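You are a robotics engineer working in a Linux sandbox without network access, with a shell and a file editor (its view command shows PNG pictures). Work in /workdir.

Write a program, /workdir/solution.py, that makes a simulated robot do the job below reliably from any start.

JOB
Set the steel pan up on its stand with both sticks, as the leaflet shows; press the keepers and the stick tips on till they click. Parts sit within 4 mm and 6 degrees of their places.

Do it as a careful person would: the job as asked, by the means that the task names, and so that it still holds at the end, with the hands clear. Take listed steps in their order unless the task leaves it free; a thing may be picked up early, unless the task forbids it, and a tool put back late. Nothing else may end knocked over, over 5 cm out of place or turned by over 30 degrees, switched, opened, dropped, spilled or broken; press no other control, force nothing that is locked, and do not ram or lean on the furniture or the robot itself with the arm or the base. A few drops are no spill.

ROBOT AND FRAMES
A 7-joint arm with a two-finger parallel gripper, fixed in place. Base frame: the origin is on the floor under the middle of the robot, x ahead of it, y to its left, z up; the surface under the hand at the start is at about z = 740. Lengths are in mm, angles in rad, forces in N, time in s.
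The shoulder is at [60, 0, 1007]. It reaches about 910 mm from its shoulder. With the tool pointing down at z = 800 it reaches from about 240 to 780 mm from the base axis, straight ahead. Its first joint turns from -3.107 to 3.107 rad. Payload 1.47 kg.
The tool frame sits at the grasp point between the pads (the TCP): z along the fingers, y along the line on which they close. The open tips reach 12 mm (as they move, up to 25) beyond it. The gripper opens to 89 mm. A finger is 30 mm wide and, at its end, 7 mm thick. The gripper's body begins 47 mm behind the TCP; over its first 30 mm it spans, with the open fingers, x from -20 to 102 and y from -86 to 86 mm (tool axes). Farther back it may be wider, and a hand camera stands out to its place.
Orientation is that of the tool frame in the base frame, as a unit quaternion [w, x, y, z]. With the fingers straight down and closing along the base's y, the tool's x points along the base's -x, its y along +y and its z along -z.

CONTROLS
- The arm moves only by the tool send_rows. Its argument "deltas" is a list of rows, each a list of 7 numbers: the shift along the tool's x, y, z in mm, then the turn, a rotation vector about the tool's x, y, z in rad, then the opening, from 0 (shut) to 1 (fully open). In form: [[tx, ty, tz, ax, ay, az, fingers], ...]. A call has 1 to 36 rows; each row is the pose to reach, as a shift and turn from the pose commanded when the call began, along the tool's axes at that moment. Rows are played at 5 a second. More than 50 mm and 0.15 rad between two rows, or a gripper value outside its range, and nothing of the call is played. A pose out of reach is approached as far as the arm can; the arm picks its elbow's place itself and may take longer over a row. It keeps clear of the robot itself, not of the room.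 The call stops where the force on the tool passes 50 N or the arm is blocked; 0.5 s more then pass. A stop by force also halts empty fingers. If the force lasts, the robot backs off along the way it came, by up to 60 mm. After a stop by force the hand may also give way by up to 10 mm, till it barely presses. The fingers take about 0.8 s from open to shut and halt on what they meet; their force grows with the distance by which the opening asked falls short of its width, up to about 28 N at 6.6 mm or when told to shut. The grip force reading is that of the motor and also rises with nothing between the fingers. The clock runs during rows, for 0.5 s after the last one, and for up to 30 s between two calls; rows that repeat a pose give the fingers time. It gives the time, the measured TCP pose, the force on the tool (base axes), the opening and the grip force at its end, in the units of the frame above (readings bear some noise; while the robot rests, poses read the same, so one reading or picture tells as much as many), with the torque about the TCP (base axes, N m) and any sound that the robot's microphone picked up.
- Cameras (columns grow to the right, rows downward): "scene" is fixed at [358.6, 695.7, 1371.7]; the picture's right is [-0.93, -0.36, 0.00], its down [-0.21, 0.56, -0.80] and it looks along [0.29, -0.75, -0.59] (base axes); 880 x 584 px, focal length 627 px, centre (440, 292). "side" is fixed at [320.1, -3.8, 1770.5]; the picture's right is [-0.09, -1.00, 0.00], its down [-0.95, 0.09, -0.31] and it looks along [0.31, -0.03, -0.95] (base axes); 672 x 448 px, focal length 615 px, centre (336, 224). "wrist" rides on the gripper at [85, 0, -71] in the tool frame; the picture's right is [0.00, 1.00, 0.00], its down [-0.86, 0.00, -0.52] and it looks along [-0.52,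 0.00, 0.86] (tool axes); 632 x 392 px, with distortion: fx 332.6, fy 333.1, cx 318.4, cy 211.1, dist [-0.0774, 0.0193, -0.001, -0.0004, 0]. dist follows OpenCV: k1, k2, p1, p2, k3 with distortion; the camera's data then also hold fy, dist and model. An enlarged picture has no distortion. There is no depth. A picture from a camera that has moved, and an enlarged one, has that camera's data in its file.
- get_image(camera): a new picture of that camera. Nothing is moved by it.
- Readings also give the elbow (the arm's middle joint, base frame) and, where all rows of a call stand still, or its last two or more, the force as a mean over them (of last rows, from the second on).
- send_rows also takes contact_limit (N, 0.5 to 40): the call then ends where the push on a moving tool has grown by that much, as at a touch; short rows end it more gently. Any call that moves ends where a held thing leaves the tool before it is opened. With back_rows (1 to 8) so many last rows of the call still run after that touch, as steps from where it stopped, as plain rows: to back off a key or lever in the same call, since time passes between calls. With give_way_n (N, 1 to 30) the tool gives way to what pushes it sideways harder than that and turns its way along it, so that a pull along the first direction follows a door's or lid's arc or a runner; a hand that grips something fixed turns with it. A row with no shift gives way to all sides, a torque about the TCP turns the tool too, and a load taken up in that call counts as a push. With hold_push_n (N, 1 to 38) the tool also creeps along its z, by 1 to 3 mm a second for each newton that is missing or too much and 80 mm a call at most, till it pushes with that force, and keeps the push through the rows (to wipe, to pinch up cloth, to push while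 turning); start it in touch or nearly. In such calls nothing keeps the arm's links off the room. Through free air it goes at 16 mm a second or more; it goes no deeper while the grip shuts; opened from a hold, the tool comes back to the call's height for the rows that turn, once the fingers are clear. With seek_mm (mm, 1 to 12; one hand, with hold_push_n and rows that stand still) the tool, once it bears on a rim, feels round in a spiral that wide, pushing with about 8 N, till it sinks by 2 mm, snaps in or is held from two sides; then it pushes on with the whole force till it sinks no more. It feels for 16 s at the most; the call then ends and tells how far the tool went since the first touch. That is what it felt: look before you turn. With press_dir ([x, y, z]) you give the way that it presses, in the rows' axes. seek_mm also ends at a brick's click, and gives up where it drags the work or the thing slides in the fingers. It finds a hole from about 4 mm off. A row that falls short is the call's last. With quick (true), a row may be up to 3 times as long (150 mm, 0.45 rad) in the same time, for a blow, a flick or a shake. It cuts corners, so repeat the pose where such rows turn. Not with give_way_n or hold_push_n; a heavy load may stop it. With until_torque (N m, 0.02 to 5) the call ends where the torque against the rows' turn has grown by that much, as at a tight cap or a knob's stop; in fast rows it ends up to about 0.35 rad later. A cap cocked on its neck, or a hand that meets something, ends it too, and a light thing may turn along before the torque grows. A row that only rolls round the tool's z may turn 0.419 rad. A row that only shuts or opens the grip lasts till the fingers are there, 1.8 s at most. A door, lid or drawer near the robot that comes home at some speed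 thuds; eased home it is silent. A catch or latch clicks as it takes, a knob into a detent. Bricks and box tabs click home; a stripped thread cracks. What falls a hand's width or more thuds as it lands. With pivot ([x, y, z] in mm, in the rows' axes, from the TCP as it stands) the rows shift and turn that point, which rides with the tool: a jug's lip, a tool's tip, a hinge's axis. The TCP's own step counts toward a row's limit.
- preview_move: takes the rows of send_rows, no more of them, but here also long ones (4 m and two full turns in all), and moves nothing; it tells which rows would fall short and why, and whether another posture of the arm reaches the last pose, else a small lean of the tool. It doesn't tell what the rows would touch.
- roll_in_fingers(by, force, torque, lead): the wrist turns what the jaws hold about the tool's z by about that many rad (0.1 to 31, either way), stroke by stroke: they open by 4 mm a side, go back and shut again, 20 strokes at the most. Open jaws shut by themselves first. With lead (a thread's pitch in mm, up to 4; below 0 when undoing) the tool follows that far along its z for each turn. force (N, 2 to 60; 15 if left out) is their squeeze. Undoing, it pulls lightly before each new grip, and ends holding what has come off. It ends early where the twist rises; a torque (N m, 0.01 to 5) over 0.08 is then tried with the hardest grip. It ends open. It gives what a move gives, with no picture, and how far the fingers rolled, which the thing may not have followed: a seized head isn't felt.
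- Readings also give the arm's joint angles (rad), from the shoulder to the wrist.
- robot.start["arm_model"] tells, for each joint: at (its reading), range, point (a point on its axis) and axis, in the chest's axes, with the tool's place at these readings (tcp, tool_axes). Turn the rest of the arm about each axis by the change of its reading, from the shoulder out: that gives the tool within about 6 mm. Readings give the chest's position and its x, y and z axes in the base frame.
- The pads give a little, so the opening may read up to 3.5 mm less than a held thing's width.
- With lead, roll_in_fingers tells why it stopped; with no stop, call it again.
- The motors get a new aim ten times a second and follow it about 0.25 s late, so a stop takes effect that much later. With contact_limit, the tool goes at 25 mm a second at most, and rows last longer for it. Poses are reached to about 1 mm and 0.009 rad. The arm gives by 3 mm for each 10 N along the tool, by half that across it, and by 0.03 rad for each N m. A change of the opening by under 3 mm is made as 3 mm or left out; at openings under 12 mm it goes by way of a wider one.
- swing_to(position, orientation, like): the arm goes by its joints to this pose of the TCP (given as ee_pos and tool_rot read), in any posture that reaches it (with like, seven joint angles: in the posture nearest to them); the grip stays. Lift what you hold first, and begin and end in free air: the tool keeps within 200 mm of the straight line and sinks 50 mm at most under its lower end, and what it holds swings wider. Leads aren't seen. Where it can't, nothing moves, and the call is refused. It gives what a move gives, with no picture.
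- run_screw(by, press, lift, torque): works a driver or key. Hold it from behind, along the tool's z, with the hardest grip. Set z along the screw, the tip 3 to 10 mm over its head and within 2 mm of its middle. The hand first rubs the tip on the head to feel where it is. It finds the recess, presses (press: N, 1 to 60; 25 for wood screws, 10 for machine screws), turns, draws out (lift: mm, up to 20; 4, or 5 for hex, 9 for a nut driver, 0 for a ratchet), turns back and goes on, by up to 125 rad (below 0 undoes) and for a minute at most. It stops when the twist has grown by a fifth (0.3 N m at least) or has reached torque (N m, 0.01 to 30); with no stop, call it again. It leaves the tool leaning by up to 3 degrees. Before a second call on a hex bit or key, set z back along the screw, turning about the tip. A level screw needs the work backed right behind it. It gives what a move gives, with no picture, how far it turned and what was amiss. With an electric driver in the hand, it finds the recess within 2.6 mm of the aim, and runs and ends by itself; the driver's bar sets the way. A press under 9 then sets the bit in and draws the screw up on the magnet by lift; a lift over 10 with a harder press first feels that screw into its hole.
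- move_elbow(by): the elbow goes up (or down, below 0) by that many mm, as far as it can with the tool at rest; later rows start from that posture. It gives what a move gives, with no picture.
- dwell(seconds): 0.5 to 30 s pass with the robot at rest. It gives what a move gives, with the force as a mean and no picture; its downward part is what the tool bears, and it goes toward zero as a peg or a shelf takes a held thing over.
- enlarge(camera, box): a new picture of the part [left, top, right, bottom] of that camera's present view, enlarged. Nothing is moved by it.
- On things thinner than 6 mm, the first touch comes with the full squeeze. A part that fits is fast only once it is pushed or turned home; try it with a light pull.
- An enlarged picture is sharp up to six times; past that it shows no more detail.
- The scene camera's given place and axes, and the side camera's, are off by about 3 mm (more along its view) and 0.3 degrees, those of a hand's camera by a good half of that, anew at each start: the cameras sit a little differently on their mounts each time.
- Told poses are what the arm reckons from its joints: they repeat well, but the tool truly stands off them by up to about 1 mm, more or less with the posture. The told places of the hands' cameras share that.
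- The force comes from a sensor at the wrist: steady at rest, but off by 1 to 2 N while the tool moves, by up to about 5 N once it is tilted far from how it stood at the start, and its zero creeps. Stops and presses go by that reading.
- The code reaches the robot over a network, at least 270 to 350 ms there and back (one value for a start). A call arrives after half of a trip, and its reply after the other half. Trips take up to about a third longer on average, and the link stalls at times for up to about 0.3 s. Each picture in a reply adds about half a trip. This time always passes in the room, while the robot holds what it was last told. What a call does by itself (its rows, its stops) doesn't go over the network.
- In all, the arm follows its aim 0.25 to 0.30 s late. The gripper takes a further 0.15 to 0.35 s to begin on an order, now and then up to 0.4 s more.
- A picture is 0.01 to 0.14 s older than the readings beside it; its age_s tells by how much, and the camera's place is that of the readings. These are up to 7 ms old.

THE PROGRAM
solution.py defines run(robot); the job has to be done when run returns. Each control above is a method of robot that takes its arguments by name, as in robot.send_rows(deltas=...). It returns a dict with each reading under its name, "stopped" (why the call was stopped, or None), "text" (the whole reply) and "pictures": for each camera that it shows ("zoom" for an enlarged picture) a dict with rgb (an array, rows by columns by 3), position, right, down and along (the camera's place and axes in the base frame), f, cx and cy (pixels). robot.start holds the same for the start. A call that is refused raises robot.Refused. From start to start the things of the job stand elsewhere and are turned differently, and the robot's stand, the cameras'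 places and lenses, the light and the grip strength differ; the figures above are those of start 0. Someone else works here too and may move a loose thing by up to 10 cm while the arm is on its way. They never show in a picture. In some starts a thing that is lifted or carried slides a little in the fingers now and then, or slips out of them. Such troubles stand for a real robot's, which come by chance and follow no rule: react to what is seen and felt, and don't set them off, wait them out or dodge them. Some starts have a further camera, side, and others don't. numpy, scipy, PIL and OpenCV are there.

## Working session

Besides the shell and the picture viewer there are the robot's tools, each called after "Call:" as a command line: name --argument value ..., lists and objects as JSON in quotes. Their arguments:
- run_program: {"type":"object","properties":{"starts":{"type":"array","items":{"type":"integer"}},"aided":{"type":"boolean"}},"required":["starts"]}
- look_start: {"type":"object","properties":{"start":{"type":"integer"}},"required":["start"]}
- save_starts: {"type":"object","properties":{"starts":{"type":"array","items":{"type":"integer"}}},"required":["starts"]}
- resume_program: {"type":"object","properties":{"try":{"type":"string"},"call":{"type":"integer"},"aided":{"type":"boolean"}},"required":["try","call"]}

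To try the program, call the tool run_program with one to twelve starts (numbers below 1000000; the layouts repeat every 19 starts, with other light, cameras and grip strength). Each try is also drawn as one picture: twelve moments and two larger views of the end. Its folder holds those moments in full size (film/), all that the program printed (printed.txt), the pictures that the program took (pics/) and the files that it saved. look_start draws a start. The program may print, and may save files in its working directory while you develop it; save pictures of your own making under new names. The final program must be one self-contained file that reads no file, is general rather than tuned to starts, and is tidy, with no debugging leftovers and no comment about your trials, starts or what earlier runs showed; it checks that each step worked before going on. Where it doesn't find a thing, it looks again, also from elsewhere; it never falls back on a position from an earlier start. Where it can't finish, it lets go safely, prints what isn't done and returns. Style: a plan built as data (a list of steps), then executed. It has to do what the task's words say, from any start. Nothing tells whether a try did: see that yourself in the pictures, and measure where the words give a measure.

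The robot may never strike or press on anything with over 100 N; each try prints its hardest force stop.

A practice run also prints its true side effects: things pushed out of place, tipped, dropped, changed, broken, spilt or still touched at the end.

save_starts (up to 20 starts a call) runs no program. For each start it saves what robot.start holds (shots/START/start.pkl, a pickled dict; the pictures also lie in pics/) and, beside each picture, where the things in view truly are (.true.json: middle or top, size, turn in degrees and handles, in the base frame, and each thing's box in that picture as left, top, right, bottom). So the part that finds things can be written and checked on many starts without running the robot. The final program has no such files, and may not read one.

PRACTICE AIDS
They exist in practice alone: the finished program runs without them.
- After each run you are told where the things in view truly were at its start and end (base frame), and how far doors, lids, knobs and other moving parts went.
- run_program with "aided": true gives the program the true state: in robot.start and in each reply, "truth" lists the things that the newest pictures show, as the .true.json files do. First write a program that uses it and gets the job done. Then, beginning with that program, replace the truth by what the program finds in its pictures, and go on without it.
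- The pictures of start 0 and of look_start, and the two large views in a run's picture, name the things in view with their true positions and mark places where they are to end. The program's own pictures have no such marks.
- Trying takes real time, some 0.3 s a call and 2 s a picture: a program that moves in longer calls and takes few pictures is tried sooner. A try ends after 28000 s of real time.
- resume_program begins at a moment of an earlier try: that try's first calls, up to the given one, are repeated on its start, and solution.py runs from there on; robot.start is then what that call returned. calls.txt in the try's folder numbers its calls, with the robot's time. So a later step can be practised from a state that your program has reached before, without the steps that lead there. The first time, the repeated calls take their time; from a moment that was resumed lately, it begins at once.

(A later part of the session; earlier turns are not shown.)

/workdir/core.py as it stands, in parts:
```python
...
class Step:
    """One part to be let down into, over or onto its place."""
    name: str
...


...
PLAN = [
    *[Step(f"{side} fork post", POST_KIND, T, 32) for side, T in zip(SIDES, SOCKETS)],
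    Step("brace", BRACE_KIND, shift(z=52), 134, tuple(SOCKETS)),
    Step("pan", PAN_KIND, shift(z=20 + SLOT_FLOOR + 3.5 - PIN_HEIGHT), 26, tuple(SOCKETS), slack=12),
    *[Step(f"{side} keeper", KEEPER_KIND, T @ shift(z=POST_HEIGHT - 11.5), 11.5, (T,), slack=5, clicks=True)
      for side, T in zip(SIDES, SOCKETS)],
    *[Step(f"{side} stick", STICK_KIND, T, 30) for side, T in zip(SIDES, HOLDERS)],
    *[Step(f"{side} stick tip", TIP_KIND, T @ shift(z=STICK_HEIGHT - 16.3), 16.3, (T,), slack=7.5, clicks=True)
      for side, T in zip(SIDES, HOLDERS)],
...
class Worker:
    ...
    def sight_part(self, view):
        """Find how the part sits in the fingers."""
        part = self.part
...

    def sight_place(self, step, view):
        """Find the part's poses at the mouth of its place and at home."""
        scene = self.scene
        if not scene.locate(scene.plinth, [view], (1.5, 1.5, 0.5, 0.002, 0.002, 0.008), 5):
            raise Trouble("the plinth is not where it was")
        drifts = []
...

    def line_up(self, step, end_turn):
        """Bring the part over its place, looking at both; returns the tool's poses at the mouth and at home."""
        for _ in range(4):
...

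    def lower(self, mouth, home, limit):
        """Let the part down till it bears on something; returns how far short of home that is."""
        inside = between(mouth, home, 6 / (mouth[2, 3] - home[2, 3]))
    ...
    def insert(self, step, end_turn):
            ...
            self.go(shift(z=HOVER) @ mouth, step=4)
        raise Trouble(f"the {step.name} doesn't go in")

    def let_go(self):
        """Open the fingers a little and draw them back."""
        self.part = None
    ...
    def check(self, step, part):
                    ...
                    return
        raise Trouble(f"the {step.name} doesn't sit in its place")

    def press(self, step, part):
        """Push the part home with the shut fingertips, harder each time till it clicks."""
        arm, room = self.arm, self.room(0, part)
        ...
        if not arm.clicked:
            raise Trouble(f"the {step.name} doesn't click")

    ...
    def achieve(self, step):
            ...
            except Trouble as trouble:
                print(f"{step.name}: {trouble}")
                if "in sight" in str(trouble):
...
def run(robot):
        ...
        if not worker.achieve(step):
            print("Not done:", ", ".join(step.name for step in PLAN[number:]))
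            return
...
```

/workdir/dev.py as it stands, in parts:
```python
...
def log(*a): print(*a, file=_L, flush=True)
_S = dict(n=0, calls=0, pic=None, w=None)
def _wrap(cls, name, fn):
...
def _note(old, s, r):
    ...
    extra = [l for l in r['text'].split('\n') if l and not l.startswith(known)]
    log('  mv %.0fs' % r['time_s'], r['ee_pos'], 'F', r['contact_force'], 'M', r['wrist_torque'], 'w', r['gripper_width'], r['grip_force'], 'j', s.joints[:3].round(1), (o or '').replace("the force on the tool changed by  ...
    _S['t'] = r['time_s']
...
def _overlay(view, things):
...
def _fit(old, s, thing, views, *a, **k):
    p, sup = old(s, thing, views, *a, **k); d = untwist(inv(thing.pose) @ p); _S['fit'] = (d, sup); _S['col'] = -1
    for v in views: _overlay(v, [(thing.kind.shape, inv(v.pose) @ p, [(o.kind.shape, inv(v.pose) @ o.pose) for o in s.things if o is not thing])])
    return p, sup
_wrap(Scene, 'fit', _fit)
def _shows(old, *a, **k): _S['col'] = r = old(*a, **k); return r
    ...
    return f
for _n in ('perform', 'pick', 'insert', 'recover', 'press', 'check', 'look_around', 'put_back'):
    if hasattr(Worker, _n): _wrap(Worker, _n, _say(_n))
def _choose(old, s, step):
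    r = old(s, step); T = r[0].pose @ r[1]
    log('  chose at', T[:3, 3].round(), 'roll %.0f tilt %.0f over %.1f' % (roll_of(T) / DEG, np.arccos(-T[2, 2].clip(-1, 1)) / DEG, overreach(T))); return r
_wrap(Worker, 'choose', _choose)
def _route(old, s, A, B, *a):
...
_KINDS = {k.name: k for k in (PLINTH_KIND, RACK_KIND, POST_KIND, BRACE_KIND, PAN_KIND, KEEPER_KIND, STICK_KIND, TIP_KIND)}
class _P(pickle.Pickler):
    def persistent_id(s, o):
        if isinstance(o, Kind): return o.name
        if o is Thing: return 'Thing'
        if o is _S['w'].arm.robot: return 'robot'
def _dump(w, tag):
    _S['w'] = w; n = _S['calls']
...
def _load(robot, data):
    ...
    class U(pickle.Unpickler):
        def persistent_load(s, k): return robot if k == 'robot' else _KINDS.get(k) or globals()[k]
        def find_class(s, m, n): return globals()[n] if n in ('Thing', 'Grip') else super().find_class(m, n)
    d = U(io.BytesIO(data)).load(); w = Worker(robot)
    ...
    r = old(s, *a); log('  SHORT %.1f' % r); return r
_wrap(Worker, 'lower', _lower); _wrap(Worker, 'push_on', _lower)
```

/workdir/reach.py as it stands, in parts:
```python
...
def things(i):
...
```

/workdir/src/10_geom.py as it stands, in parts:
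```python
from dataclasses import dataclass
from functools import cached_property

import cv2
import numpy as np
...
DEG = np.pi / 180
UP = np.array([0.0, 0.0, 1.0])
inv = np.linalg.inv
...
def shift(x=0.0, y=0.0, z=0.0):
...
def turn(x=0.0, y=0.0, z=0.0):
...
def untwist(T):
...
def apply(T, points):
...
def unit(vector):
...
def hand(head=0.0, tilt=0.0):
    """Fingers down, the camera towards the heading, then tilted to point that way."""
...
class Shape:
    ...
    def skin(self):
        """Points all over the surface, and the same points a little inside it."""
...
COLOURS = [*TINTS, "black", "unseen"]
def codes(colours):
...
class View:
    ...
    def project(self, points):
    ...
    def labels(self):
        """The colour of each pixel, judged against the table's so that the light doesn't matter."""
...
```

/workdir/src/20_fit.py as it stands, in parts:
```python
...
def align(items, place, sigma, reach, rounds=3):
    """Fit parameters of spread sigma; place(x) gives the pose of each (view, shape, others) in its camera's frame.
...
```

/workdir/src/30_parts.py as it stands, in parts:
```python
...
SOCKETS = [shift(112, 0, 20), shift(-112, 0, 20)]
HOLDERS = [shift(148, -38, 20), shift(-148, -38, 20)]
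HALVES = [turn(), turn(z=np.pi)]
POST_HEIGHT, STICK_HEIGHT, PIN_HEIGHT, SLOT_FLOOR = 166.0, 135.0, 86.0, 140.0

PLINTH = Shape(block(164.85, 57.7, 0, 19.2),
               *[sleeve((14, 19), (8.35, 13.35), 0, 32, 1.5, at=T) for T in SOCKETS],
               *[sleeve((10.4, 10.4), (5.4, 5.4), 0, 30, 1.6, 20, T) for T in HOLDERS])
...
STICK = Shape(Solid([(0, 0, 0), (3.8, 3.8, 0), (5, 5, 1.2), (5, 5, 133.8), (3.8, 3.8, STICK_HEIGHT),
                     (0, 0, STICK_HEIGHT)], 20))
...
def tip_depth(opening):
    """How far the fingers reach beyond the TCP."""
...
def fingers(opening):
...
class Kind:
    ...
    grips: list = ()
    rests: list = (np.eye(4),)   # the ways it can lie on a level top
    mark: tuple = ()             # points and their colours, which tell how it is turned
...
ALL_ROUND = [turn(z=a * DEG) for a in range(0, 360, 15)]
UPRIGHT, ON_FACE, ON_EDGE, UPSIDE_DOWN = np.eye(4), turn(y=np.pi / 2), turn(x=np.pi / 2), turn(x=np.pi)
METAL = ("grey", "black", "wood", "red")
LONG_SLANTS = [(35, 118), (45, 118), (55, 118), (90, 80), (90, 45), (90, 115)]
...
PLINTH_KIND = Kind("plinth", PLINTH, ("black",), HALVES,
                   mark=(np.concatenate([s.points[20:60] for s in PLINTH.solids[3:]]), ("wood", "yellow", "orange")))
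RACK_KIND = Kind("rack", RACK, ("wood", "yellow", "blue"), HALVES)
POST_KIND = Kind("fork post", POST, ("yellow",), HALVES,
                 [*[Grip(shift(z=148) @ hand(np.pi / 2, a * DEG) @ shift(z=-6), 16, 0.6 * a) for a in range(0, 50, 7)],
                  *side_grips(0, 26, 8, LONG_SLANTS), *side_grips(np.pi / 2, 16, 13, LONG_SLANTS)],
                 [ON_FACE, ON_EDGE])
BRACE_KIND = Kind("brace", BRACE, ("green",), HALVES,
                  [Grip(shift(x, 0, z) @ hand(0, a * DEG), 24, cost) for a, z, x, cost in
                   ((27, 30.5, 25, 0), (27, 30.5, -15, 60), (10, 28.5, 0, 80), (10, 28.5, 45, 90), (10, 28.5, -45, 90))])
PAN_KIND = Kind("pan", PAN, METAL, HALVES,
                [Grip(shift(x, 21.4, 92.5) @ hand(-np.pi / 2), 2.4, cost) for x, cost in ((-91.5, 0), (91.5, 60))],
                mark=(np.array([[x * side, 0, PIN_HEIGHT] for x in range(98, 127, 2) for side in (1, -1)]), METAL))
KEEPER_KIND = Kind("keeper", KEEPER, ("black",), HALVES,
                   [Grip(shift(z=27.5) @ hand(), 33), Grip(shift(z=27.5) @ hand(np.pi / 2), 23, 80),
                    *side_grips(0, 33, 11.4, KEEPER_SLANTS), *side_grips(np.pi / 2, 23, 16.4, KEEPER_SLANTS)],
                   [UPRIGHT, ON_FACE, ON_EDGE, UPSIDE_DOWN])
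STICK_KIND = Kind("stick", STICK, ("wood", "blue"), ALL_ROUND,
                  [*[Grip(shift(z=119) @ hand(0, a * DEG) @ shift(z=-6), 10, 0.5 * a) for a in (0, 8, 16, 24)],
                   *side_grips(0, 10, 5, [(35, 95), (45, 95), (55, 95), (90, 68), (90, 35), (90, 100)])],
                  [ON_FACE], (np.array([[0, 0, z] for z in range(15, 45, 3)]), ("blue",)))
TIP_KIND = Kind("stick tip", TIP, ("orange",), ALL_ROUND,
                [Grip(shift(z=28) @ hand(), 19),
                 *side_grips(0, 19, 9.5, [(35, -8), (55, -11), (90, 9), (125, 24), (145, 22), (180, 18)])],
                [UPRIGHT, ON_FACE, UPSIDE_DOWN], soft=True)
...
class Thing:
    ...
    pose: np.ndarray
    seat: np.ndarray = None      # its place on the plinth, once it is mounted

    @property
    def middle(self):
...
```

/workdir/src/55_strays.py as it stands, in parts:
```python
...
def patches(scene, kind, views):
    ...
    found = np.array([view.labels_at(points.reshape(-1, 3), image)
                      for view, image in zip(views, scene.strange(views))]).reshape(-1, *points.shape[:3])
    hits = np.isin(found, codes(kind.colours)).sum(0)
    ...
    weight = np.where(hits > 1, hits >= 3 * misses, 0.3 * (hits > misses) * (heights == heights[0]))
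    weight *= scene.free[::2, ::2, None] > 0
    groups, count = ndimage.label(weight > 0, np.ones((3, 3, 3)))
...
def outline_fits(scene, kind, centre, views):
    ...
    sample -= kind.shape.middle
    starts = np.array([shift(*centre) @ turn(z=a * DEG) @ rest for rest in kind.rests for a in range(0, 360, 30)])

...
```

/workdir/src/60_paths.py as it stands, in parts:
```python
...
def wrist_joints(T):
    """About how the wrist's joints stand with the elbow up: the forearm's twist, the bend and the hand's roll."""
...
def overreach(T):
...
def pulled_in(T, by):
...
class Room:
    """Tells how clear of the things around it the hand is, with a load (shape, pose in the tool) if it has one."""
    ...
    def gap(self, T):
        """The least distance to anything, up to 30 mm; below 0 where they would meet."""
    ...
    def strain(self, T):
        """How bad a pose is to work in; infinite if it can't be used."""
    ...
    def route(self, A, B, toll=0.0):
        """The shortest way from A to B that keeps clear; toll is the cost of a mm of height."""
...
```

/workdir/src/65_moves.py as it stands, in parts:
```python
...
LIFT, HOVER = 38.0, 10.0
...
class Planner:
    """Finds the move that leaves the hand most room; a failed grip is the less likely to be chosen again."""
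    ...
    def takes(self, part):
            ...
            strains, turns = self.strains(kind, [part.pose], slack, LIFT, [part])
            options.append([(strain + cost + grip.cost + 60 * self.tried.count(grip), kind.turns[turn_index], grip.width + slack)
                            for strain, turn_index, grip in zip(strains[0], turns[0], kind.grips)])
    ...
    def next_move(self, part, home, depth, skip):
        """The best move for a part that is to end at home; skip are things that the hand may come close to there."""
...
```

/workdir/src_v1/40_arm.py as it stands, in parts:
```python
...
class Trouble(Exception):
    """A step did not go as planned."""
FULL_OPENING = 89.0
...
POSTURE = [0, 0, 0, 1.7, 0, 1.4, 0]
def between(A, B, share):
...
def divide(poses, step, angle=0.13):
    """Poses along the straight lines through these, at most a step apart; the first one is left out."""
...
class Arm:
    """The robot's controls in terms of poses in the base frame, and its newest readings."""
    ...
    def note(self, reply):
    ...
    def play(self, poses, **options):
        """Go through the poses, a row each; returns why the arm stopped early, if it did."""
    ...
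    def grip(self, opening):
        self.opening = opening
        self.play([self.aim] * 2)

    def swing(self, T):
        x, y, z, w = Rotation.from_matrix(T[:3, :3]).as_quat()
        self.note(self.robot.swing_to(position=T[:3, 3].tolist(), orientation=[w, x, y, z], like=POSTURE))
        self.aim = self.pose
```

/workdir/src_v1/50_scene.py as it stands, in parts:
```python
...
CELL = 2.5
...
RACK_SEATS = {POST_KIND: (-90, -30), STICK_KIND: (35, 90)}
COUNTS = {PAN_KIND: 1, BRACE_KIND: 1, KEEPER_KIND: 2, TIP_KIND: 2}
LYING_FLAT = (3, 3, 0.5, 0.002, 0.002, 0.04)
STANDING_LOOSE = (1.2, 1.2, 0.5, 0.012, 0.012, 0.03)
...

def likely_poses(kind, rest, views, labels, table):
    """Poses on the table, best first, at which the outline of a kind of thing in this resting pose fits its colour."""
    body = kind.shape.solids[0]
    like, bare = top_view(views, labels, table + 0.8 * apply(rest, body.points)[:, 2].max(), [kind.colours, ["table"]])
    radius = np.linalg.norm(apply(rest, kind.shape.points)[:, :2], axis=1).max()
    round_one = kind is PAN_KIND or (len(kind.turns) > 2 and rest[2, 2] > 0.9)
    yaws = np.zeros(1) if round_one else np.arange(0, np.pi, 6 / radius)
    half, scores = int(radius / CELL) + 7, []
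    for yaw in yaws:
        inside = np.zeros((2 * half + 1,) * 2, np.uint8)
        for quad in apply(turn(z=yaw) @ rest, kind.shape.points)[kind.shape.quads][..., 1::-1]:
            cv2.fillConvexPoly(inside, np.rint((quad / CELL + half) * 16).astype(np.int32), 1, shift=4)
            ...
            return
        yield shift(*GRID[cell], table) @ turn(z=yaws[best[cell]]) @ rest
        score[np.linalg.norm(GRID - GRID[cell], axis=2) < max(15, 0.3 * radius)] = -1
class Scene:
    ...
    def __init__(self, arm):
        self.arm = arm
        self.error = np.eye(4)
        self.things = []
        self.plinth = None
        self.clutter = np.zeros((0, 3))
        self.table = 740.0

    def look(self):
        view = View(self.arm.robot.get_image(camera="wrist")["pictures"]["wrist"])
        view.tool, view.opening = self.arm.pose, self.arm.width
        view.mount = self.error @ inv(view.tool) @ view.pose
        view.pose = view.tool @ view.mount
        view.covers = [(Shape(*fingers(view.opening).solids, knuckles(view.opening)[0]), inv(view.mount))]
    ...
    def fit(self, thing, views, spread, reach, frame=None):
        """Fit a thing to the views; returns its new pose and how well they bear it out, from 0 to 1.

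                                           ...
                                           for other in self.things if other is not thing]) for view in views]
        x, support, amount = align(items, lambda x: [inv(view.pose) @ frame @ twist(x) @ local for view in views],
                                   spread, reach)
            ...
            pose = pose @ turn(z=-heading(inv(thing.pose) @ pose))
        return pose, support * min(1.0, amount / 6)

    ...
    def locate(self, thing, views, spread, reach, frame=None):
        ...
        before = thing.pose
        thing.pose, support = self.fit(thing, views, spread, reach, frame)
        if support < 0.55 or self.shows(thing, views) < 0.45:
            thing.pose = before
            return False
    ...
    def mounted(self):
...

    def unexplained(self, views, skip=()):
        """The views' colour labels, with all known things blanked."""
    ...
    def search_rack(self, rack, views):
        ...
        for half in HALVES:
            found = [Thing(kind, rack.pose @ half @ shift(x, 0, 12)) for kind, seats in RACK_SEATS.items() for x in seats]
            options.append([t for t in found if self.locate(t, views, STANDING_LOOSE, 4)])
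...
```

```bash
cd /workdir && python3 - <<'EOF'
def sub(path, old, new, count=1):
    s = open(path).read(); assert old in s, (path, old); open(path, 'w').write(s.replace(old, new, count))
def cut(path, start, new):
    s = open(path).read(); i = s.index(start); open(path, 'w').write(s[:i] + new)
S = 'src/50_scene.py'
sub(S, 'COUNTS = {PAN_KIND: 1, BRACE_KIND: 1, KEEPER_KIND: 2, TIP_KIND: 2}', 'COUNTS = {PAN_KIND: 1, BRACE_KIND: 1, POST_KIND: 2, STICK_KIND: 2, KEEPER_KIND: 2, TIP_KIND: 2}')
sub(S, '''def likely_poses(kind, rest, views, labels, table):
    """Poses on the table, best first, at which the outline of a kind of thing in this resting pose fits its colour."""
    body = kind.shape.solids[0]
    like, bare = top_view(views, labels, table + 0.8 * apply(rest, body.points)[:, 2].max(), [kind.colours, ["table"]])
    radius = np.linalg.norm(apply(rest, kind.shape.points)[:, :2], axis=1).max()
    round_one = kind is PAN_KIND or (len(kind.turns) > 2 and rest[2, 2] > 0.9)
    yaws = np.zeros(1) if round_one else np.arange(0, np.pi, 6 / radius)
''', '''def likely_poses(kind, views, labels, table):
    """Upright poses on the table, best first, at which the outline of a kind of thing fits its colour."""
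    like, bare = top_view(views, labels, table + 0.8 * kind.shape.solids[0].high[2], [kind.colours, ["table"]])
    radius = np.linalg.norm(kind.shape.points[:, :2], axis=1).max()
    yaws = np.zeros(1) if kind in (PAN_KIND, TIP_KIND) else np.arange(0, np.pi, 6 / radius)
''')
sub(S, 'apply(turn(z=yaw) @ rest, kind', 'apply(turn(z=yaw), kind')
sub(S, 'turn(z=yaws[best[cell]]) @ rest', 'turn(z=yaws[best[cell]])')
sub(S, '''        self.clutter = np.zeros((0, 3))
        self.table = 740.0
''', '''        self.table = 740.0
        self.clutter = np.zeros((0, 3))
        self.ground = np.zeros(GRID.shape[:2], bool)     # the cells that are known to be table
        self.free = np.zeros(GRID.shape[:2])             # how far each cell is from all that is not
''')
sub(S, '''"""Fit a thing to the views; returns its new pose and how well they bear it out, from 0 to 1.''', '''"""Fit a thing to the views; returns its new pose and, as align does, how well they bear it out.''')
sub(S, 'x, support, amount = align(items', 'x, support, merit = align(items')
sub(S, 'return pose, support * min(1.0, amount / 6)', 'return pose, support, merit')
sub(S, '''        thing.pose, support = self.fit(thing, views, spread, reach, frame)
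        if support < 0.55 or self.shows(thing, views) < 0.45:
''', '''        thing.pose, support, _ = self.fit(thing, views, spread, reach, frame)
        if support < 0.55 or self.shows(thing, views) < max(0.2, 1.05 - support):
''')
cut(S, '    def unexplained(self', '''    def missing(self, kind):
        return sum(t.kind is kind for t in self.things) < COUNTS.get(kind, 1)

    def unexplained(self, views, wholly=True):
        """The views' colour labels with the known things blanked, wholly or but for what may lie on their bodies."""
        images = [view.labels.copy() for view in views]
        for view, image in zip(views, images):
            for thing in self.things:
                for number, solid in enumerate(thing.kind.shape.solids):
                    mask = view.mask(solid, inv(view.pose) @ thing.pose, 2)
                    if not wholly and number == 0:
                        mask &= np.isin(image, codes(thing.kind.colours))
                    image[mask] = COLOURS.index("unseen")
        return images

    def search(self, kind, views):
        """Add the missing things of a kind that stand upright on the table."""
        for pose in likely_poses(kind, views, self.unexplained(views), self.table) if self.missing(kind) else ():
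            thing = Thing(kind, pose)
            if kind.mark:
                points, colours = kind.mark
                turns = [turn(z=a * DEG) for a in range(0, 180, 2)] if kind is PAN_KIND else HALVES
                thing.pose = max((pose @ T for T in turns), key=lambda T: colour_share(views, apply(T, points), colours))
            big = kind in (PLINTH_KIND, PAN_KIND)
            spread = (4, 4, 3 if big else 0.7, 0.002, 0.002, 0.04 if kind.shape.size > 100 else 0.2)
            if self.missing(kind) and self.locate(thing, views, spread, 9):
                self.things.append(thing)

    def search_rack(self, rack, views):
        """Add the posts and sticks that stand in the rack, whichever way round it is."""
        options = []
        for half in HALVES:
            found = [Thing(kind, rack.pose @ half @ shift(x, 0, 12)) for kind, seats in RACK_SEATS.items() for x in seats]
            options.append([t for t in found if self.locate(t, views, STANDING_LOOSE, 4)])
        for thing in max(options, key=len):
            if self.missing(thing.kind):
                self.things.append(thing)

    def map_clutter(self, views):
        """Take whatever is neither table nor a known thing for a steep heap to keep away from."""
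        images = [view.labels.copy() for view in views]
        for image, blanked in zip(images, self.unexplained(views)):
            image[image != blanked] = COLOURS.index("table")
        bare, other = top_view(views, images, self.table, [["table"], COLOURS[1:-1]])
        self.ground = ndimage.binary_fill_holes(self.ground | (bare > 0.05))
        self.free = CELL * ndimage.distance_transform_edt(bare > 0.05)
        height = 1.5 * CELL * ndimage.distance_transform_edt(bare < 0.05)
        keep = (height > 10) & (height < 260) & ndimage.maximum_filter(other > 0.95, 41)
        keep[np.arange(len(keep)) % 4 > 0] = keep[:, np.arange(keep.shape[1]) % 4 > 0] = False
        self.clutter = np.c_[GRID[keep], self.table + height[keep]]

    def find_plinth(self, views):
        """Find the plinth, with what is mounted on it, where it was or else anywhere."""
        if self.plinth and self.locate(self.plinth, views, LYING_FLAT, 8):
            return True
        parts, others = self.mounted(), [t for t in self.things if t.seat is None and t is not self.plinth]
        self.things = []
        self.search(PLINTH_KIND, views)
        found = bool(self.things)
        if found:
            self.plinth = self.things[0]
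            self.table = self.plinth.pose[2, 3] if abs(self.plinth.pose[2, 3] - self.table) > 4 else self.table
            for part in parts:
                part.pose = self.plinth.pose @ part.seat
        self.things = [self.plinth, *parts, *others] if self.plinth else []
        return found

    def survey(self, views):
        """Keep the things that are still where they were; at first, find them as they are laid out."""
        self.things = [t for t in self.things if not t.racked]
        for thing in [t for t in self.things if t.seat is None and t is not self.plinth]:
            if not self.locate(thing, views, (1, 1, 0.3, 0.002, 0.002, 0.01), 4, shift(*thing.middle)):
                self.things.remove(thing)
        self.search(RACK_KIND, views)
        for rack in self.loose(RACK_KIND):
            self.search_rack(rack, views)
        if not self.ground.any():
            for kind in (PAN_KIND, BRACE_KIND, KEEPER_KIND, TIP_KIND):
                self.search(kind, views)
        self.map_clutter(views)

    def obstacles(self, *skip):
        points = [apply(t.pose, t.kind.shape.skin[0]) for t in self.things if t not in skip]
        return np.concatenate([self.clutter, *points])
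''')
sub(S, '''found = [Thing(kind, rack.pose @ half @ shift(x, 0, 12)) for kind, seats in RACK_SEATS.items() for x in seats]''',
 '''found = [Thing(kind, rack.pose @ half @ shift(x, 0, 12), racked=True)
                     for kind, seats in RACK_SEATS.items() for x in seats]''')
sub('src/30_parts.py', '''once it is mounted
''', '''once it is mounted
    racked: bool = False
''')
T = 'src/55_strays.py'
sub(T, 'scene.strange(views)', 'scene.unexplained(views, False)', 2)
sub(T, 'scene.free[::2, ::2, None] > 0', 'scene.ground[::2, ::2, None]')
sub(T, '''    starts = np.array([shift(*centre) @ turn(z=a * DEG) @ rest for rest in kind.rests for a in range(0, 360, 30)])''',
'''    rests = {id(rest): rest for rest in (UPRIGHT, *kind.rests)}.values()
    starts = np.array([shift(*centre) @ turn(z=a * DEG) @ rest for rest in rests for a in range(0, 360, 30)])''')
sub('src/30_parts.py', 'rests: list = (np.eye(4),)   #', 'rests: list = (UPRIGHT,)     #')
sub('src/30_parts.py', '''UPRIGHT, ON_FACE, ON_EDGE, UPSIDE_DOWN = np.eye(4), turn(y=np.pi / 2), turn(x=np.pi / 2), turn(x=np.pi)
''', '')
sub('src/30_parts.py', '''POST_HEIGHT, STICK''', '''UPRIGHT, ON_FACE, ON_EDGE, UPSIDE_DOWN = turn(), turn(y=np.pi / 2), turn(x=np.pi / 2), turn(x=np.pi)
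POST_HEIGHT, STICK''')
sub('src/65_moves.py', 'cost + grip.cost + 60 * self.tried.count(grip)', 'cost + grip.cost + 60 * self.tried[:-1].count(grip)')
A = 'src/40_arm.py'
sub(A, '''        self.opening = opening
        self.play([self.aim] * 2)
''', '''        self.opening = opening
        if self.play([self.aim] * 2):
            self.play([self.aim] * 2)
''')
sub(A, '''        self.note(self.robot.swing_to(position=T[:3, 3].tolist(), orientation=[w, x, y, z], like=POSTURE))
''', '''        try:
            self.note(self.robot.swing_to(position=T[:3, 3].tolist(), orientation=[w, x, y, z], like=POSTURE))
        except self.robot.Refused as refusal:
            print(f"The arm keeps its posture: {refusal}")
''')
EOF
cat > src/70_job.py <<'EOF'


# ---------------------------------------------------------------- the job

@dataclass(eq=False)
class Step:
    """One part to be let down into, over or onto its place."""
    name: str
    kind: Kind
    seat: np.ndarray             # where it ends, on the plinth
    depth: float                 # how far it goes in
    hosts: tuple = ()            # the seats of the parts whose tops it goes on
    slack: float = 4.0           # how far short of its seat it may be let go
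    clicks: bool = False
    from_front: float = 0.0      # how far it is slid in level, between its hosts


SIDES = ("right", "left")
PLAN = [
    *[Step(f"{side} fork post", POST_KIND, T, 32) for side, T in zip(SIDES, SOCKETS)],
    Step("brace", BRACE_KIND, shift(z=52), 134, tuple(SOCKETS)),
    Step("pan", PAN_KIND, shift(z=20 + SLOT_FLOOR + 3.5 - PIN_HEIGHT), 26, tuple(SOCKETS), slack=12, from_front=135),
    *[Step(f"{side} keeper", KEEPER_KIND, T @ shift(z=POST_HEIGHT - 11.5), 11.5, (T,), slack=5, clicks=True)
      for side, T in zip(SIDES, SOCKETS)],
    *[Step(f"{side} stick", STICK_KIND, T, 30) for side, T in zip(SIDES, HOLDERS)],
    *[Step(f"{side} stick tip", TIP_KIND, T @ shift(z=STICK_HEIGHT - 16.3), 16.3, (T,), slack=7.5, clicks=True)
      for side, T in zip(SIDES, HOLDERS)],
]
ATTEMPTS = 9
SURVEY = [shift(570, y, 1080) @ hand(0, 28 * DEG) for y in (-280, 0, 280)]
SECOND_SURVEY = [shift(x, y, 1050) @ hand(np.arctan2(y, x), tilt * DEG)
                 for x, y, tilt in ((380, 330, 20), (640, 200, 35), (400, 0, 20), (640, -200, 35), (380, -330, 20))]
PARK = pulled_in(SURVEY[1], 80)
NUDGES = [(0, 0), (0, 0), (2, 0), (-2, 0), (0, 2), (0, -2)]
PLINTH_SPREAD = (1.5, 1.5, 0.5, 0.002, 0.002, 0.008)


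class DeadEnd(Trouble):
    """A trouble that trying again won't mend."""


class Worker:
    def __init__(self, robot):
        self.arm = Arm(robot)
        self.scene = Scene(self.arm)
        self.stale = True        # whether the table has to be looked over before the next move
        self.move = None         # the move under way, while its part is in the hand
        self.grasp = None        # the part's pose in the tool frame when it was taken or last slid
        self.hold = None         # the same as last seen
        self.origin = None       # where it was taken from

    # ---- moving

    def room(self, opening, *skip):
        part = self.move and self.move.part
        return Room(self.scene.obstacles(part, *skip), self.scene.table, opening, part and (part.kind.shape, self.hold))

    def holding(self):
        return self.arm.width > (self.arm.opening + 0.6 if self.move.part.kind.soft else self.move.grip.width * 0.6)

    def mind_part(self):
        if self.move and not self.holding():
            part, self.move = self.move.part, None
            self.scene.things.remove(part)
            raise Trouble(f"the {part.kind.name} has left the fingers")

    def go(self, *poses, **options):
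        stopped = self.arm.move(*poses, **options)
        self.mind_part()
        if stopped:
            raise Trouble(stopped)

    def travel(self, goal, opening=None):
        room = self.room(max(self.arm.width, opening or 0))
        self.arm.opening = self.arm.opening if opening is None else opening
        self.go(*room.route(self.arm.aim, goal, 1.0 if self.move else 0.0), step=25 if self.move else 40)

    # ---- looking

    def begin(self):
        arm, scene = self.arm, self.scene
        arm.swing(pulled_in(SURVEY[0 if arm.pose[1, 3] < 0 else -1], 80))
        views = [scene.look()]
        arm.grip(25)
        scene.calibrate([*views, scene.look()])

    def look_around(self, kind):
        """Survey the table, and again from other places while the plinth or a thing of this kind is missing."""
        scene, views = self.scene, []
        for poses in (SURVEY, SECOND_SURVEY):
            for pose in poses if poses[0][1, 3] * self.arm.aim[1, 3] > 0 else poses[::-1]:
                self.travel(pose, FULL_OPENING)
                views.append(scene.look())
            if not scene.find_plinth(views):
                continue
            scene.survey(views)
            for other in filter(scene.missing, COUNTS):
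                for centre in patches(scene, other, views):
                    if scene.missing(other) and self.inspect(other, centre):
                        scene.map_clutter(views)
            if not scene.missing(kind) or poses is SECOND_SURVEY and scene.loose(kind):
                self.stale = False
                return
        raise DeadEnd(f"the {kind.name} or the plinth is nowhere to be seen")

    def inspect(self, kind, centre):
        """Look at a place closely from several sides, and add the thing of this kind that lies there, if any."""
        scene, room, options, views = self.scene, self.room(FULL_OPENING), [], []
        across = np.cross(unit(centre * [1, 1, 0]), UP)
        for head, tilt, distance in product(range(0, 360, 30), (0, 20, 40), 0.65 * kind.shape.size + np.array([135, 190, 260])):
            tool = turn(*across * tilt * DEG) @ hand(head * DEG)
            along = (tool @ scene.mount)[:3, 2]
            tool = shift(*centre - distance * along) @ tool @ shift(*-scene.mount[:3, 3])
            if along[2] < -0.6 and room.gap(tool) > 15:
                options.append((room.strain(tool) + distance / 4, along, tool))
        for _ in range(4):
            costs = [cost + sum(200 * np.exp(-8 * np.sum((along - view.pose[:3, 2]) ** 2)) for view in views)
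                     for cost, along, _ in options]
            if np.isfinite(min(costs, default=np.inf)):
                self.travel(options[np.argmin(costs)][2], FULL_OPENING)
                views.append(scene.look())
        thing = views and identify(scene, kind, centre, views)
        if thing:
            scene.things.append(thing)
        return thing

    def hosts(self, step):
        return [t for seat in step.hosts for t in self.scene.mounted() if np.allclose(t.seat, seat)]

    def sight_part(self, view):
        """Find how the part sits in the fingers."""
        part = self.move.part
        part.pose = view.tool @ self.grasp
        spread, pads = np.array([2, 0.6, 2, 0.012, 0.04, 0.012]), view.tool @ shift(z=15)
        seen = self.scene.locate(part, [view], spread, 8, pads)
        if not seen or np.linalg.norm((inv(view.tool) @ part.pose - self.grasp)[:3, 3]) > 5:
            seen |= self.scene.locate(part, [view], spread * 3, 24, pads)
            self.grasp = inv(view.tool) @ part.pose
        self.hold = inv(view.tool) @ part.pose

    def sight_plinth(self, view):
        """Bring the plinth's pose up to date, if enough of it is in view."""
        plinth = self.scene.plinth
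        in_view = view.inside(view.project(apply(plinth.pose, PLINTH.skin[0]))).mean() > 0.2
        return not in_view or self.scene.locate(plinth, [view], PLINTH_SPREAD, 5)

    def sight_place(self, step, view):
        """Find the part's poses at the mouth of its place and at home."""
        scene, drifts = self.scene, []
        if not self.sight_plinth(view):
            raise Trouble("the plinth is not where it was")
        for host in self.hosts(step):
            host.pose = scene.seated(host, host.seat)
            scene.locate(host, [view], (0.4, 0.4, 0.5, 0.01, 0.01, 0.015), 4)
            top = [0, 0, host.kind.shape.size]
            drifts.append(apply(inv(scene.plinth.pose) @ host.pose, top) - apply(host.seat, top))
        drift = np.mean(drifts, 0) if drifts else np.zeros(3)
        skew = (drifts[0][1] - drifts[-1][1]) / 224 if drifts else 0.0
        mouth = scene.plinth.pose @ shift(*drift[:2], step.depth) @ step.seat @ turn(z=skew)
        return mouth, scene.plinth.pose @ step.seat

    def sits(self, step, part):
        """Whether a part is in its place, as far as is known; one that clicks home may still stand proud."""
        miss = untwist(inv(self.scene.seated(part, step.seat)) @ part.pose)
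        return (np.linalg.norm(miss[:2]) < 5 and abs(miss[2]) < (step.slack if step.clicks else 4)
                and np.linalg.norm(miss[3:5]) < (15 if step.clicks else 6) * DEG)

    def check(self, step, part):
        """Make sure that the part sits in its place, looking again from elsewhere if need be; returns the part."""
        scene = self.scene
        for back in (0, 50):
            if back:
                self.arm.move(pulled_in(shift(z=back) @ self.arm.aim, 25))
            view = scene.look()
            self.sight_plinth(view)
            part.pose = scene.seated(part, step.seat)
            if scene.locate(part, [view], (2, 2, 3, 0.012, 0.012, 0.02), 9) and self.sits(step, part):
                return part
        scene.things.remove(part)
        part = self.inspect(step.kind, part.middle)
        if not part or not self.sits(step, part):
            raise Trouble(f"the {step.name} doesn't sit in its place")
        return part

    # ---- handling

    def pick(self, move):
        arm, part, grip = self.arm, move.part, move.grip
        part.pose = part.pose @ move.start_turn
        near = 48 if part.racked or part.kind is PAN_KIND else 28
        above = part.pose @ grip.pose @ shift(z=-near - 45)
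        self.travel(pulled_in(above, 2 * overreach(above)), move.opening)
        for back, reach in ((near, 8), (0, 4)):
            spread, frame = (STANDING_LOOSE, None) if part.racked else (LYING_FLAT, shift(*part.middle))
            if not self.scene.locate(part, [self.scene.look()], spread, reach, frame):
                self.scene.things.remove(part)
                raise Trouble(f"the {part.kind.name} is not where it was")
            if back:
                self.go(part.pose @ grip.pose @ shift(z=-back), step=15)
        tool = part.pose @ grip.pose
        if arm.move(tool @ shift(z=2 - near), tool, step=3, contact_limit=4):
            if np.linalg.norm((arm.pose - tool)[:3, 3]) > 4:
                raise Trouble(f"the fingers don't get to the {part.kind.name}")
            arm.move(shift(z=1) @ arm.aim)
        arm.grip(grip.width - 2.5 if part.kind.soft else 0)
        self.move, self.origin = move, part.pose
        self.grasp = self.hold = inv(grip.pose)
        if not self.holding() or arm.width > grip.width + 2:
            self.move = None
            raise Trouble(f"the fingers closed to {arm.width} mm on the {part.kind.name}")
        self.go(shift(z=LIFT) @ arm.aim, step=6)

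    def line_up(self, step):
        """Bring the part over its place, looking at both; returns the tool's poses at the mouth and at home."""
        for _ in range(4):
            view = self.scene.look()
            self.sight_part(view)
            mouth, home = [T @ self.move.end_turn @ inv(self.hold) for T in self.sight_place(step, view)]
            goal, points = shift(z=HOVER) @ mouth, apply(self.hold, step.kind.shape.points)
            if (np.abs(apply(goal, points) - apply(self.arm.aim, points)).max(0) < [1, 1, 3]).all():
                break
            self.go(shift(z=max(0, goal[2, 3] - self.arm.aim[2, 3])) @ self.arm.aim, goal, step=3)
        return mouth, home

    def lower(self, mouth, home, limit):
        """Let the part down till it bears on something; returns how far short of home that is."""
        inside = between(mouth, home, 6 / (mouth[2, 3] - home[2, 3]))
        rows = divide([self.arm.aim, shift(z=HOVER - 2) @ mouth, inside], 1.7)
        rows += divide([inside, shift(z=4) @ home], 40) + divide([shift(z=4) @ home, shift(z=-4 - limit) @ home], 1.5)
        self.arm.play(rows, contact_limit=limit)
        self.mind_part()
        return self.arm.pose[2, 3] - home[2, 3]

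    def push_on(self, home):
        """Grip a soft part hard now that it has met its place, and push it on; returns whether it went."""
        arm, touch = self.arm, self.arm.pose[2, 3]
        arm.grip(0)
        arm.move(pulled_in(shift(z=-16) @ home, 2.5), step=2, contact_limit=15)
        self.mind_part()
        return arm.clicked or arm.pose[2, 3] < touch - 3.5

    def insert(self, step):
        plinth = self.scene.plinth.pose
        for front in (step.from_front, 0) if step.from_front else (0,):
            self.travel(plinth @ shift(0, -front, step.depth + HOVER + 8) @ step.seat @ self.move.end_turn @ inv(self.hold))
        self.arm.clicked = False
        for number, nudge in enumerate(NUDGES):
            mouth, home = [shift(*nudge) @ T for T in self.line_up(step)]
            short = self.lower(mouth, home, 4 if step.kind.soft else 14 if number else 8)
            if step.kind.soft and short < step.depth + 3 and self.push_on(home) or short < step.slack:
                return
            self.go(shift(z=HOVER) @ mouth, step=4)
        raise Trouble(f"the {step.name} doesn't go in")

    def set_down(self, pose):
        """Let the part down till it stands at this pose, on the table or in the rack."""
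        self.travel(shift(z=LIFT) @ pose @ inv(self.hold))
        for nudge in NUDGES:
            self.sight_part(self.scene.look())
            home = shift(*nudge) @ pose @ inv(self.hold)
            self.go(shift(z=LIFT) @ home, step=4)
            self.arm.move(shift(z=-10) @ home, step=2, contact_limit=4)
            if self.arm.pose[2, 3] < home[2, 3] + 8 or nudge is NUDGES[-1]:
                return
            self.go(shift(z=LIFT) @ home, step=4)

    def let_go(self):
        """Open the fingers a little and draw them back."""
        arm = self.arm
        if self.move:
            self.move.part.pose, self.move = arm.pose @ self.hold, None
        arm.grip(min(FULL_OPENING, arm.width + 8))
        arm.move(arm.aim @ shift(z=-60), step=8, contact_limit=8)

    def press(self, step, part):
        """Push the part home with the shut fingertips, harder each time till it clicks."""
        arm, room = self.arm, self.room(0, part)
        top = apply(part.pose, [0, 0, part.kind.shape.points[:, 2].max() + tip_depth(0)])
        touch = min((shift(*top) @ hand(a * DEG) for a in range(0, 360, 15)), key=room.strain)
        self.travel(shift(z=15) @ touch, 0)
        for force in (20, 40, 40):
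            # the arm gives outward under the push, so the push slants inward
            arm.move(shift(z=3) @ touch, pulled_in(shift(z=-force - 8) @ touch, 0.12 * (force + 8)),
                     step=2, contact_limit=force)
            self.go(shift(z=6) @ touch, step=4)
            if arm.clicked:
                break
        self.go(shift(z=60) @ touch, step=10)
        if not arm.clicked:
            raise Trouble(f"the {step.name} doesn't click")

    # ---- the steps

    def choose(self, step, planner):
        """The best next move of any part that would do; one that has fallen over comes first."""
        scene = self.scene
        home, skip = scene.plinth.pose @ step.seat, self.hosts(step) if step.from_front else []
        moves = [planner.next_move(part, home, step.depth, skip) for part in scene.loose(step.kind)]
        move = min(moves, key=lambda m: m.cost + np.linalg.norm(m.part.middle - home[:3, 3]) / 20 + 1000 * m.part.pose[2, 2])
        if not np.isfinite(move.cost):
            raise Trouble(f"the {step.kind.name} can't be taken where it lies")
        planner.tried.append(move.grip)
        return move

    def perform(self, step, planner):
        """Bring a step on by one move; returns whether it is done."""
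        scene = self.scene
        if abs(self.arm.joints[2]) > 1.2:
            self.travel(PARK)
            self.arm.swing(PARK)
        if self.stale or not scene.loose(step.kind):
            self.look_around(step.kind)
        part = next((part for part in scene.loose(step.kind) if self.sits(step, part)), None)
        if not part:
            move = self.choose(step, planner)
            self.pick(move)
            if move.rest is not None:
                self.set_down(move.rest @ move.end_turn)
                self.let_go()
                scene.things.remove(move.part)
                self.stale = not self.inspect(step.kind, move.part.middle)
                return False
            self.insert(step)
            self.let_go()
            part = self.check(step, move.part)
        if step.clicks and not self.arm.clicked:
            self.press(step, part)
            part = self.check(step, part)
        part.seat, part.racked = step.seat, False
        return True

    def recover(self):
        """Get the hand free after a trouble."""
        self.stale = True
        if self.move:
            try:
                self.set_down(self.origin)
            except Trouble as trouble:
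                print(f"Putting it back: {trouble}")
        self.let_go()

    def achieve(self, step):
        planner = Planner(self.scene)
        for _ in range(ATTEMPTS):
            try:
                if self.perform(step, planner):
                    return True
            except Trouble as trouble:
                print(f"{step.name}: {trouble}")
                if isinstance(trouble, DeadEnd):
                    return False
                self.recover()
        return False

    def park(self):
        try:
            self.travel(PARK, FULL_OPENING)
        except Trouble as trouble:
            print(f"The hand stays where it is: {trouble}")


def run(robot):
    worker = Worker(robot)
    worker.begin()
    left = list(PLAN)
    while left and worker.achieve(left[0]):
        left.pop(0)
    worker.park()
    print("Not done: " + ", ".join(step.name for step in left) if left else "Done.")
EOF
python3 - <<'EOF'
def sub(path, old, new, count=1):
    s = open(path).read(); assert old in s, (path, old); open(path, 'w').write(s.replace(old, new, count))
sub('/workdir/src/10_geom.py', 'from functools import cached_property\n', 'from functools import cached_property\nfrom itertools import product\n')
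S = '/workdir/src/50_scene.py'
sub(S, '''        self.error = np.eye(4)
''', '''        self.error = np.eye(4)       # of the camera's told pose on the hand
        self.mount = None            # its true pose there
''')
sub(S, '''        view.mount = self.error @ inv(view.tool) @ view.pose
''', '''        view.mount = self.mount = self.error @ inv(view.tool) @ view.pose
''')
D = '/workdir/dev.py'
sub(D, "p, sup = old(s, thing, views, *a, **k); d = untwist(inv(thing.pose) @ p); _S['fit'] = (d, sup); _S['col'] = -1\n    for v in views:",
       "p, sup, merit = old(s, thing, views, *a, **k); d = untwist(inv(thing.pose) @ p); _S['fit'] = (d, sup); _S['col'] = -1\n    if _S.get('ident'): _S['hyp'].append((p, sup, merit)); return p, sup, merit\n    for v in views:")
sub(D, "    return p, sup\n", "    return p, sup, merit\n")
sub(D, "('perform', 'pick', 'insert', 'recover', 'press', 'check', 'look_around', 'put_back')", "('perform', 'pick', 'insert', 'recover', 'press', 'check', 'look_around', 'set_down', 'inspect')")
sub(D, '''def _choose(old, s, step):
    r = old(s, step); T = r[0].pose @ r[1]
    log('  chose at', T[:3, 3].round(), 'roll %.0f tilt %.0f over %.1f' % (roll_of(T) / DEG, np.arccos(-T[2, 2].clip(-1, 1)) / DEG, overreach(T))); return r
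''', '''def _tool(T): return '%s tilt %.0f cam %+.1f j %s over %.0f' % (T[:3, 3].round(), np.arccos(-T[2, 2].clip(-1, 1)) / DEG, T[2, 0], np.round(wrist_joints(T), 1), overreach(T))
def _choose(old, s, step, pl):
    m = old(s, step, pl); T = m.part.pose @ m.start_turn @ m.grip.pose
    E = (s.scene.plinth.pose @ step.seat if m.rest is None else m.rest) @ m.end_turn @ m.grip.pose
    log('  chose grip', step.kind.grips.index(m.grip), 'cost %.0f' % m.cost, _tool(T), '-> seat' if m.rest is None else '-> REST up %s' % m.rest[2, :3].round(), _tool(E)); return m
''')
sub(D, "s.joints[:3].round(1)", "s.joints[[0, 2, 4, 5, 6]].round(1)")
sub(D, "; _wrap(Worker, 'push_on', _lower)", '''
def _push(old, s, home):
    r = old(s, home); log('  PUSHED', r, '%.1f' % (s.arm.pose - home)[2, 3]); return r
_wrap(Worker, 'push_on', _push)
def _pack(scene, views): return dict(things=[(t.kind.name, t.pose, t.seat) for t in scene.things], table=scene.table, ground=np.packbits(scene.ground),
    views=[dict(v.__dict__, rgb=cv2.imencode('.png', v.rgb.astype(np.uint8))[1], covers=None, im=None, labels=None) for v in views])
_identify, _patches = identify, patches
def identify(scene, kind, centre, views):
    pickle.dump(dict(_pack(scene, views), kind=kind.name, centre=centre), open('ident%03d.pkl' % views[0].n, 'wb'))
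    _S['ident'], _S['hyp'] = True, []; t0 = time.process_time()
    t = _identify(scene, kind, centre, views); _S['ident'] = False
    log('  IDENT', [v.n for v in views], kind.name, 'near', centre.round(), '->', t and (t.middle.round(1), 'up', t.pose[2, :3].round(2), 'z axis', t.pose[:3, 2].round(2)), '%.1fs' % (time.process_time() - t0),
        ' '.join('%.2f/%.0f' % h[1:] for h in _S['hyp'][1::2]))
    if t:
        for v in views: _overlay(v, [(kind.shape, inv(v.pose) @ t.pose, [(o.kind.shape, inv(v.pose) @ o.pose) for o in scene.things])])
    return t
def patches(scene, kind, views):
    pickle.dump(dict(_pack(scene, views), kind=kind.name), open('patch%03d_%s.pkl' % (views[-1].n, kind.name[-3:]), 'wb'))
    r = list(_patches(scene, kind, views)); log('  PATCHES', kind.name, [c.round().tolist() for c in r]); return r
def _sits(old, s, step, part):
    r = old(s, step, part); m = untwist(inv(s.scene.seated(part, step.seat)) @ part.pose)
    if np.linalg.norm(m[:3]) < 30: log('  SITS', step.name, r, m[:3].round(1), (m[3:] / DEG).round(1))
    return r
_wrap(Worker, 'sits', _sits)
''')
sub(D, "if o is Thing: return 'Thing'", "if o is Thing: return 'Thing'\n        if o is Move: return 'Move'\n        if isinstance(o, Grip): return next((k.name, k.grips.index(o)) for k in _KINDS.values() if o in k.grips)")
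sub(D, "return robot if k == 'robot' else", "return robot if k == 'robot' else _KINDS[k[0]].grips[k[1]] if isinstance(k, tuple) else")
sub(D, "('Thing', 'Grip')", "('Thing', 'Move')")
EOF
cd /workdir; bash build.sh; cat t_plan.py
```

```text
from t_det import *
for s in map(int,sys.argv[1:]):
    sc,views,T=scene(s); w=Worker.__new__(Worker); w.scene=sc; w.part=None; at=SURVEY[2]; out=[]; t0=time.time()
    for st in PLAN:
        part,grip,et=w.choose(st); G=part.pose@grip; k=st.kind
        r1=w.room(k.width+SLACK); g0=w.room(k.width+SLACK,part).gap(G)
        try: a=r1.route(at,G@shift(z=-80))
        except Trouble: a=None
        w.part,w.hold=part,inv(grip); H=sc.plinth.pose@st.seat@et@grip; r=w.room(k.width)
        try: b=r.route(shift(z=LIFT)@G,shift(z=st.depth+18)@H,1.); hb='%d'%(max(x[2,3] for x in b)-H[2,3]-st.depth-18)
        except Trouble: hb='NONE'
        w.part=None; g1=w.room(k.width+6,part).gap(H); part.pose=H@inv(grip); part.seat=st.seat; at=H@shift(z=-60)
        out.append('%s r%.0f/%.0f t%.0f o%.0f g%.0f/%.0f h%s%s'%(k.name[-4:],roll_of(G)/DEG,roll_of(H)/DEG,np.arccos(-G[2,2].clip(-1,1))/DEG,overreach(G),g0,g1,hb,'' if a else ' NOWAY'))
    print(s,'%.0fs'%(time.time()-t0),' | '.join(out))
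```

```bash
cd /workdir && cat t_det.py | head -30; cat > t_plan.py <<'EOF'
from t_det import *
for s in map(int,sys.argv[1:]):
    sc,views,T=scene(s); w=Worker.__new__(Worker); w.scene=sc; w.move=None; at=SURVEY[2]; out=[]; t0=time.time()
    for st in PLAN:
        m=w.choose(st,Planner(sc)); part=m.part; G=part.pose@m.start_turn@m.grip.pose; k=st.kind
        r1=w.room(m.opening); g0=w.room(m.opening,part).gap(G)
        try: a=r1.route(at,G@shift(z=-80))
        except Trouble: a=None
        w.move,w.hold=m,inv(m.grip.pose); H=sc.plinth.pose@st.seat@m.end_turn@m.grip.pose; r=w.room(m.grip.width)
        try:
            V=sc.plinth.pose@shift(0,-st.from_front,st.depth+18)@inv(sc.plinth.pose)@H
            b=r.route(shift(z=LIFT)@G,V,1.); b+=r.route(V,shift(z=st.depth+18)@H,1.); hb='%d'%(max(x[2,3] for x in b)-H[2,3]-st.depth-18)
        except Trouble: hb='NONE'
        w.move=None; g1=w.room(m.grip.width+6,part).gap(H); part.pose=H@inv(m.grip.pose); part.seat=st.seat; at=H@shift(z=-60)
        out.append('%s#%d c%.0f o%.0f g%.0f/%.0f h%s%s%s'%(k.name[-3:],k.grips.index(m.grip),m.cost,overreach(G),g0,g1,hb,'' if a else ' NOWAY','' if m.rest is None else ' REST'))
    print(s,'%.0fs'%(time.time()-t0),'|'.join(out))
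EOF
```

```text
from surv import *
import core,time,sys
NM={'plinth':'steel pan plinth','fork post':'yellow fork post','stick':'pan stick','brace':'green brace','pan':'steel pan','keeper':'black keeper','stick tip':'orange stick tip','rack':'post holder'}
class FA:
    def __init__(s): s.robot=s
    def get_image(s,camera): return {'pictures':{'wrist':s.d['pic']}}
    def set(s,d): s.d=d; s.pose=d['tool']; s.width=d['width']
def scene(s):
    S,T,th=load(s); a=FA(); sc=Scene(a)
    def V():
        o=[]
        for d in S: a.set(d); o.append(sc.look())
        return o
    sc.calibrate(V()); views=V(); sc.survey(views); return sc,views,T
if __name__=='__main__':
  ol=Scene.locate; of=Scene.fit; os_=Scene.shows; L={}
  def fit(s,*a): r=of(s,*a); L['s']=r[1]; L['c']=-1; return r
  def shows(s,*a): r=os_(s,*a); L['c']=r; return r
  def locate(s,t,*a): r=ol(s,t,*a); t.q=(L['s'],L['c']); (r or rej.append('%s %.2f %.2f'%(t.kind.name,*t.q))); return r
  Scene.fit,Scene.shows,Scene.locate=fit,shows,locate
  for s in map(int,sys.argv[1:]):
    rej=[]; t0=time.time(); sc,views,T=scene(s); out=[]
    for t in sc.things:
        P=min((P for n,P in T if n==NM[t.kind.name]),key=lambda P:np.linalg.norm(P[:2,3]-t.pose[:2,3]))
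        e=np.linalg.norm(P[:2,3]-t.pose[:2,3]); ya=wrap(heading(P)-heading(t.pose),2*np.pi if t.kind is PLINTH_KIND else np.pi)/DEG*(len(t.kind.turns)<3)
        out.append('%s %.1f/%.0f(%.2f %.2f)'%(t.kind.name[-4:],e,ya,*t.q))
    print(s,len(sc.things),'%.1fs'%(time.time()-t0),'z%.1f'%sc.table,len(sc.clutter),' '.join(out),'REJ',rej)
```

```bash
cd /workdir && sed -i 's/sc.calibrate(V()); views=V(); sc.survey(views)/sc.calibrate(V()); views=V(); sc.find_plinth(views); sc.survey(views)/' t_det.py && (timeout 500 python3 t_plan.py 20 21 22 23 24 25 > /tmp/a.txt 2>&1 & timeout 500 python3 t_plan.py 26 27 28 29 30 31 > /tmp/b.txt 2>&1; wait); cat /tmp/a.txt /tmp/b.txt | cut -c1-330
```

```text
20 7s ost#2 c16 o0 g11/30 h0|ost#3 c60 o0 g30/30 h0|ace#0 c17 o0 g28/11 h19|pan#0 c4 o0 g30/-0 h99|per#0 c19 o0 g22/6 h0|per#0 c18 o0 g30/6 h0|ick#1 c9 o0 g16/14 h99|ick#1 c7 o0 g30/14 h0|tip#0 c9 o0 g16/8 h0|tip#0 c8 o0 g30/8 h0
21 6s ost#2 c14 o0 g11/30 h0|ost#3 c57 o0 g30/30 h0|ace#0 c16 o0 g30/11 h0|pan#0 c4 o0 g30/-0 h99|per#0 c20 o0 g30/6 h0|per#0 c30 o0 g7/6 h0|ick#1 c9 o0 g13/14 h99|ick#1 c8 o0 g30/14 h0|tip#0 c10 o0 g13/8 h44|tip#0 c9 o0 g29/8 h0
22 7s ost#2 c15 o0 g11/30 h0|ost#8 c94 o0 g30/30 h0|ace#0 c16 o0 g30/11 h0|pan#0 c7 o0 g30/-0 h99|per#0 c18 o0 g23/6 h0|per#0 c17 o0 g30/6 h0|ick#1 c9 o0 g16/14 h99|ick#1 c9 o0 g30/14 h0|tip#0 c8 o0 g24/8 h0|tip#0 c10 o0 g30/8 h0
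23 6s ost#3 c56 o0 g11/30 h0|ost#8 c93 o0 g30/30 h0|ace#0 c17 o0 g30/11 h0|pan#0 c5 o0 g30/-0 h99|per#0 c18 o0 g30/6 h0|per#0 c18 o0 g30/6 h0|ick#1 c8 o0 g16/14 h99|ick#1 c9 o0 g30/14 h0|tip#0 c8 o0 g17/8 h44|tip#0 c13 o0 g16/8 h0
24 6s ost#1 c10 o0 g11/30 h0|ost#2 c11 o0 g30/30 h0|ace#0 c16 o0 g28/11 h0|pan#0 c5 o0 g30/-0 h100|per#0 c18 o0 g30/6 h0|per#0 c17 o0 g30/6 h0|ick#1 c10 o0 g13/14 h99|ick#1 c8 o0 g30/14 h0|tip#0 c14 o0 g13/8 h0|tip#0 c75 o0 g3/8 h0
25 7s ost#2 c16 o0 g11/30 h0|ost#8 c94 o0 g30/30 h0|ace#0 c15 o0 g30/11 h0|pan#0 c4 o0 g30/-0 h0|per#0 c19 o0 g16/6 h0|per#0 c17 o0 g30/6 h0|ick#1 c10 o0 g16/14 h99|ick#1 c8 o0 g30/14 h0|tip#0 c12 o0 g16/8 h0|tip#0 c8 o0 g30/8 h0
Traceback (most recent call last):
  File "/workdir/t_plan.py", line 5, in <module>
    m=w.choose(st,Planner(sc)); part=m.part; G=part.pose@m.start_turn@m.grip.pose; k=st.kind
  File "/workdir/core.py", line 1352, in choose
    move = min(moves, key=lambda m: m.cost + np.linalg.norm(m.part.middle - home[:3, 3]) / 20 + 1000 * m.part.pose[2, 2])
ValueError: min() iterable argument is empty
```

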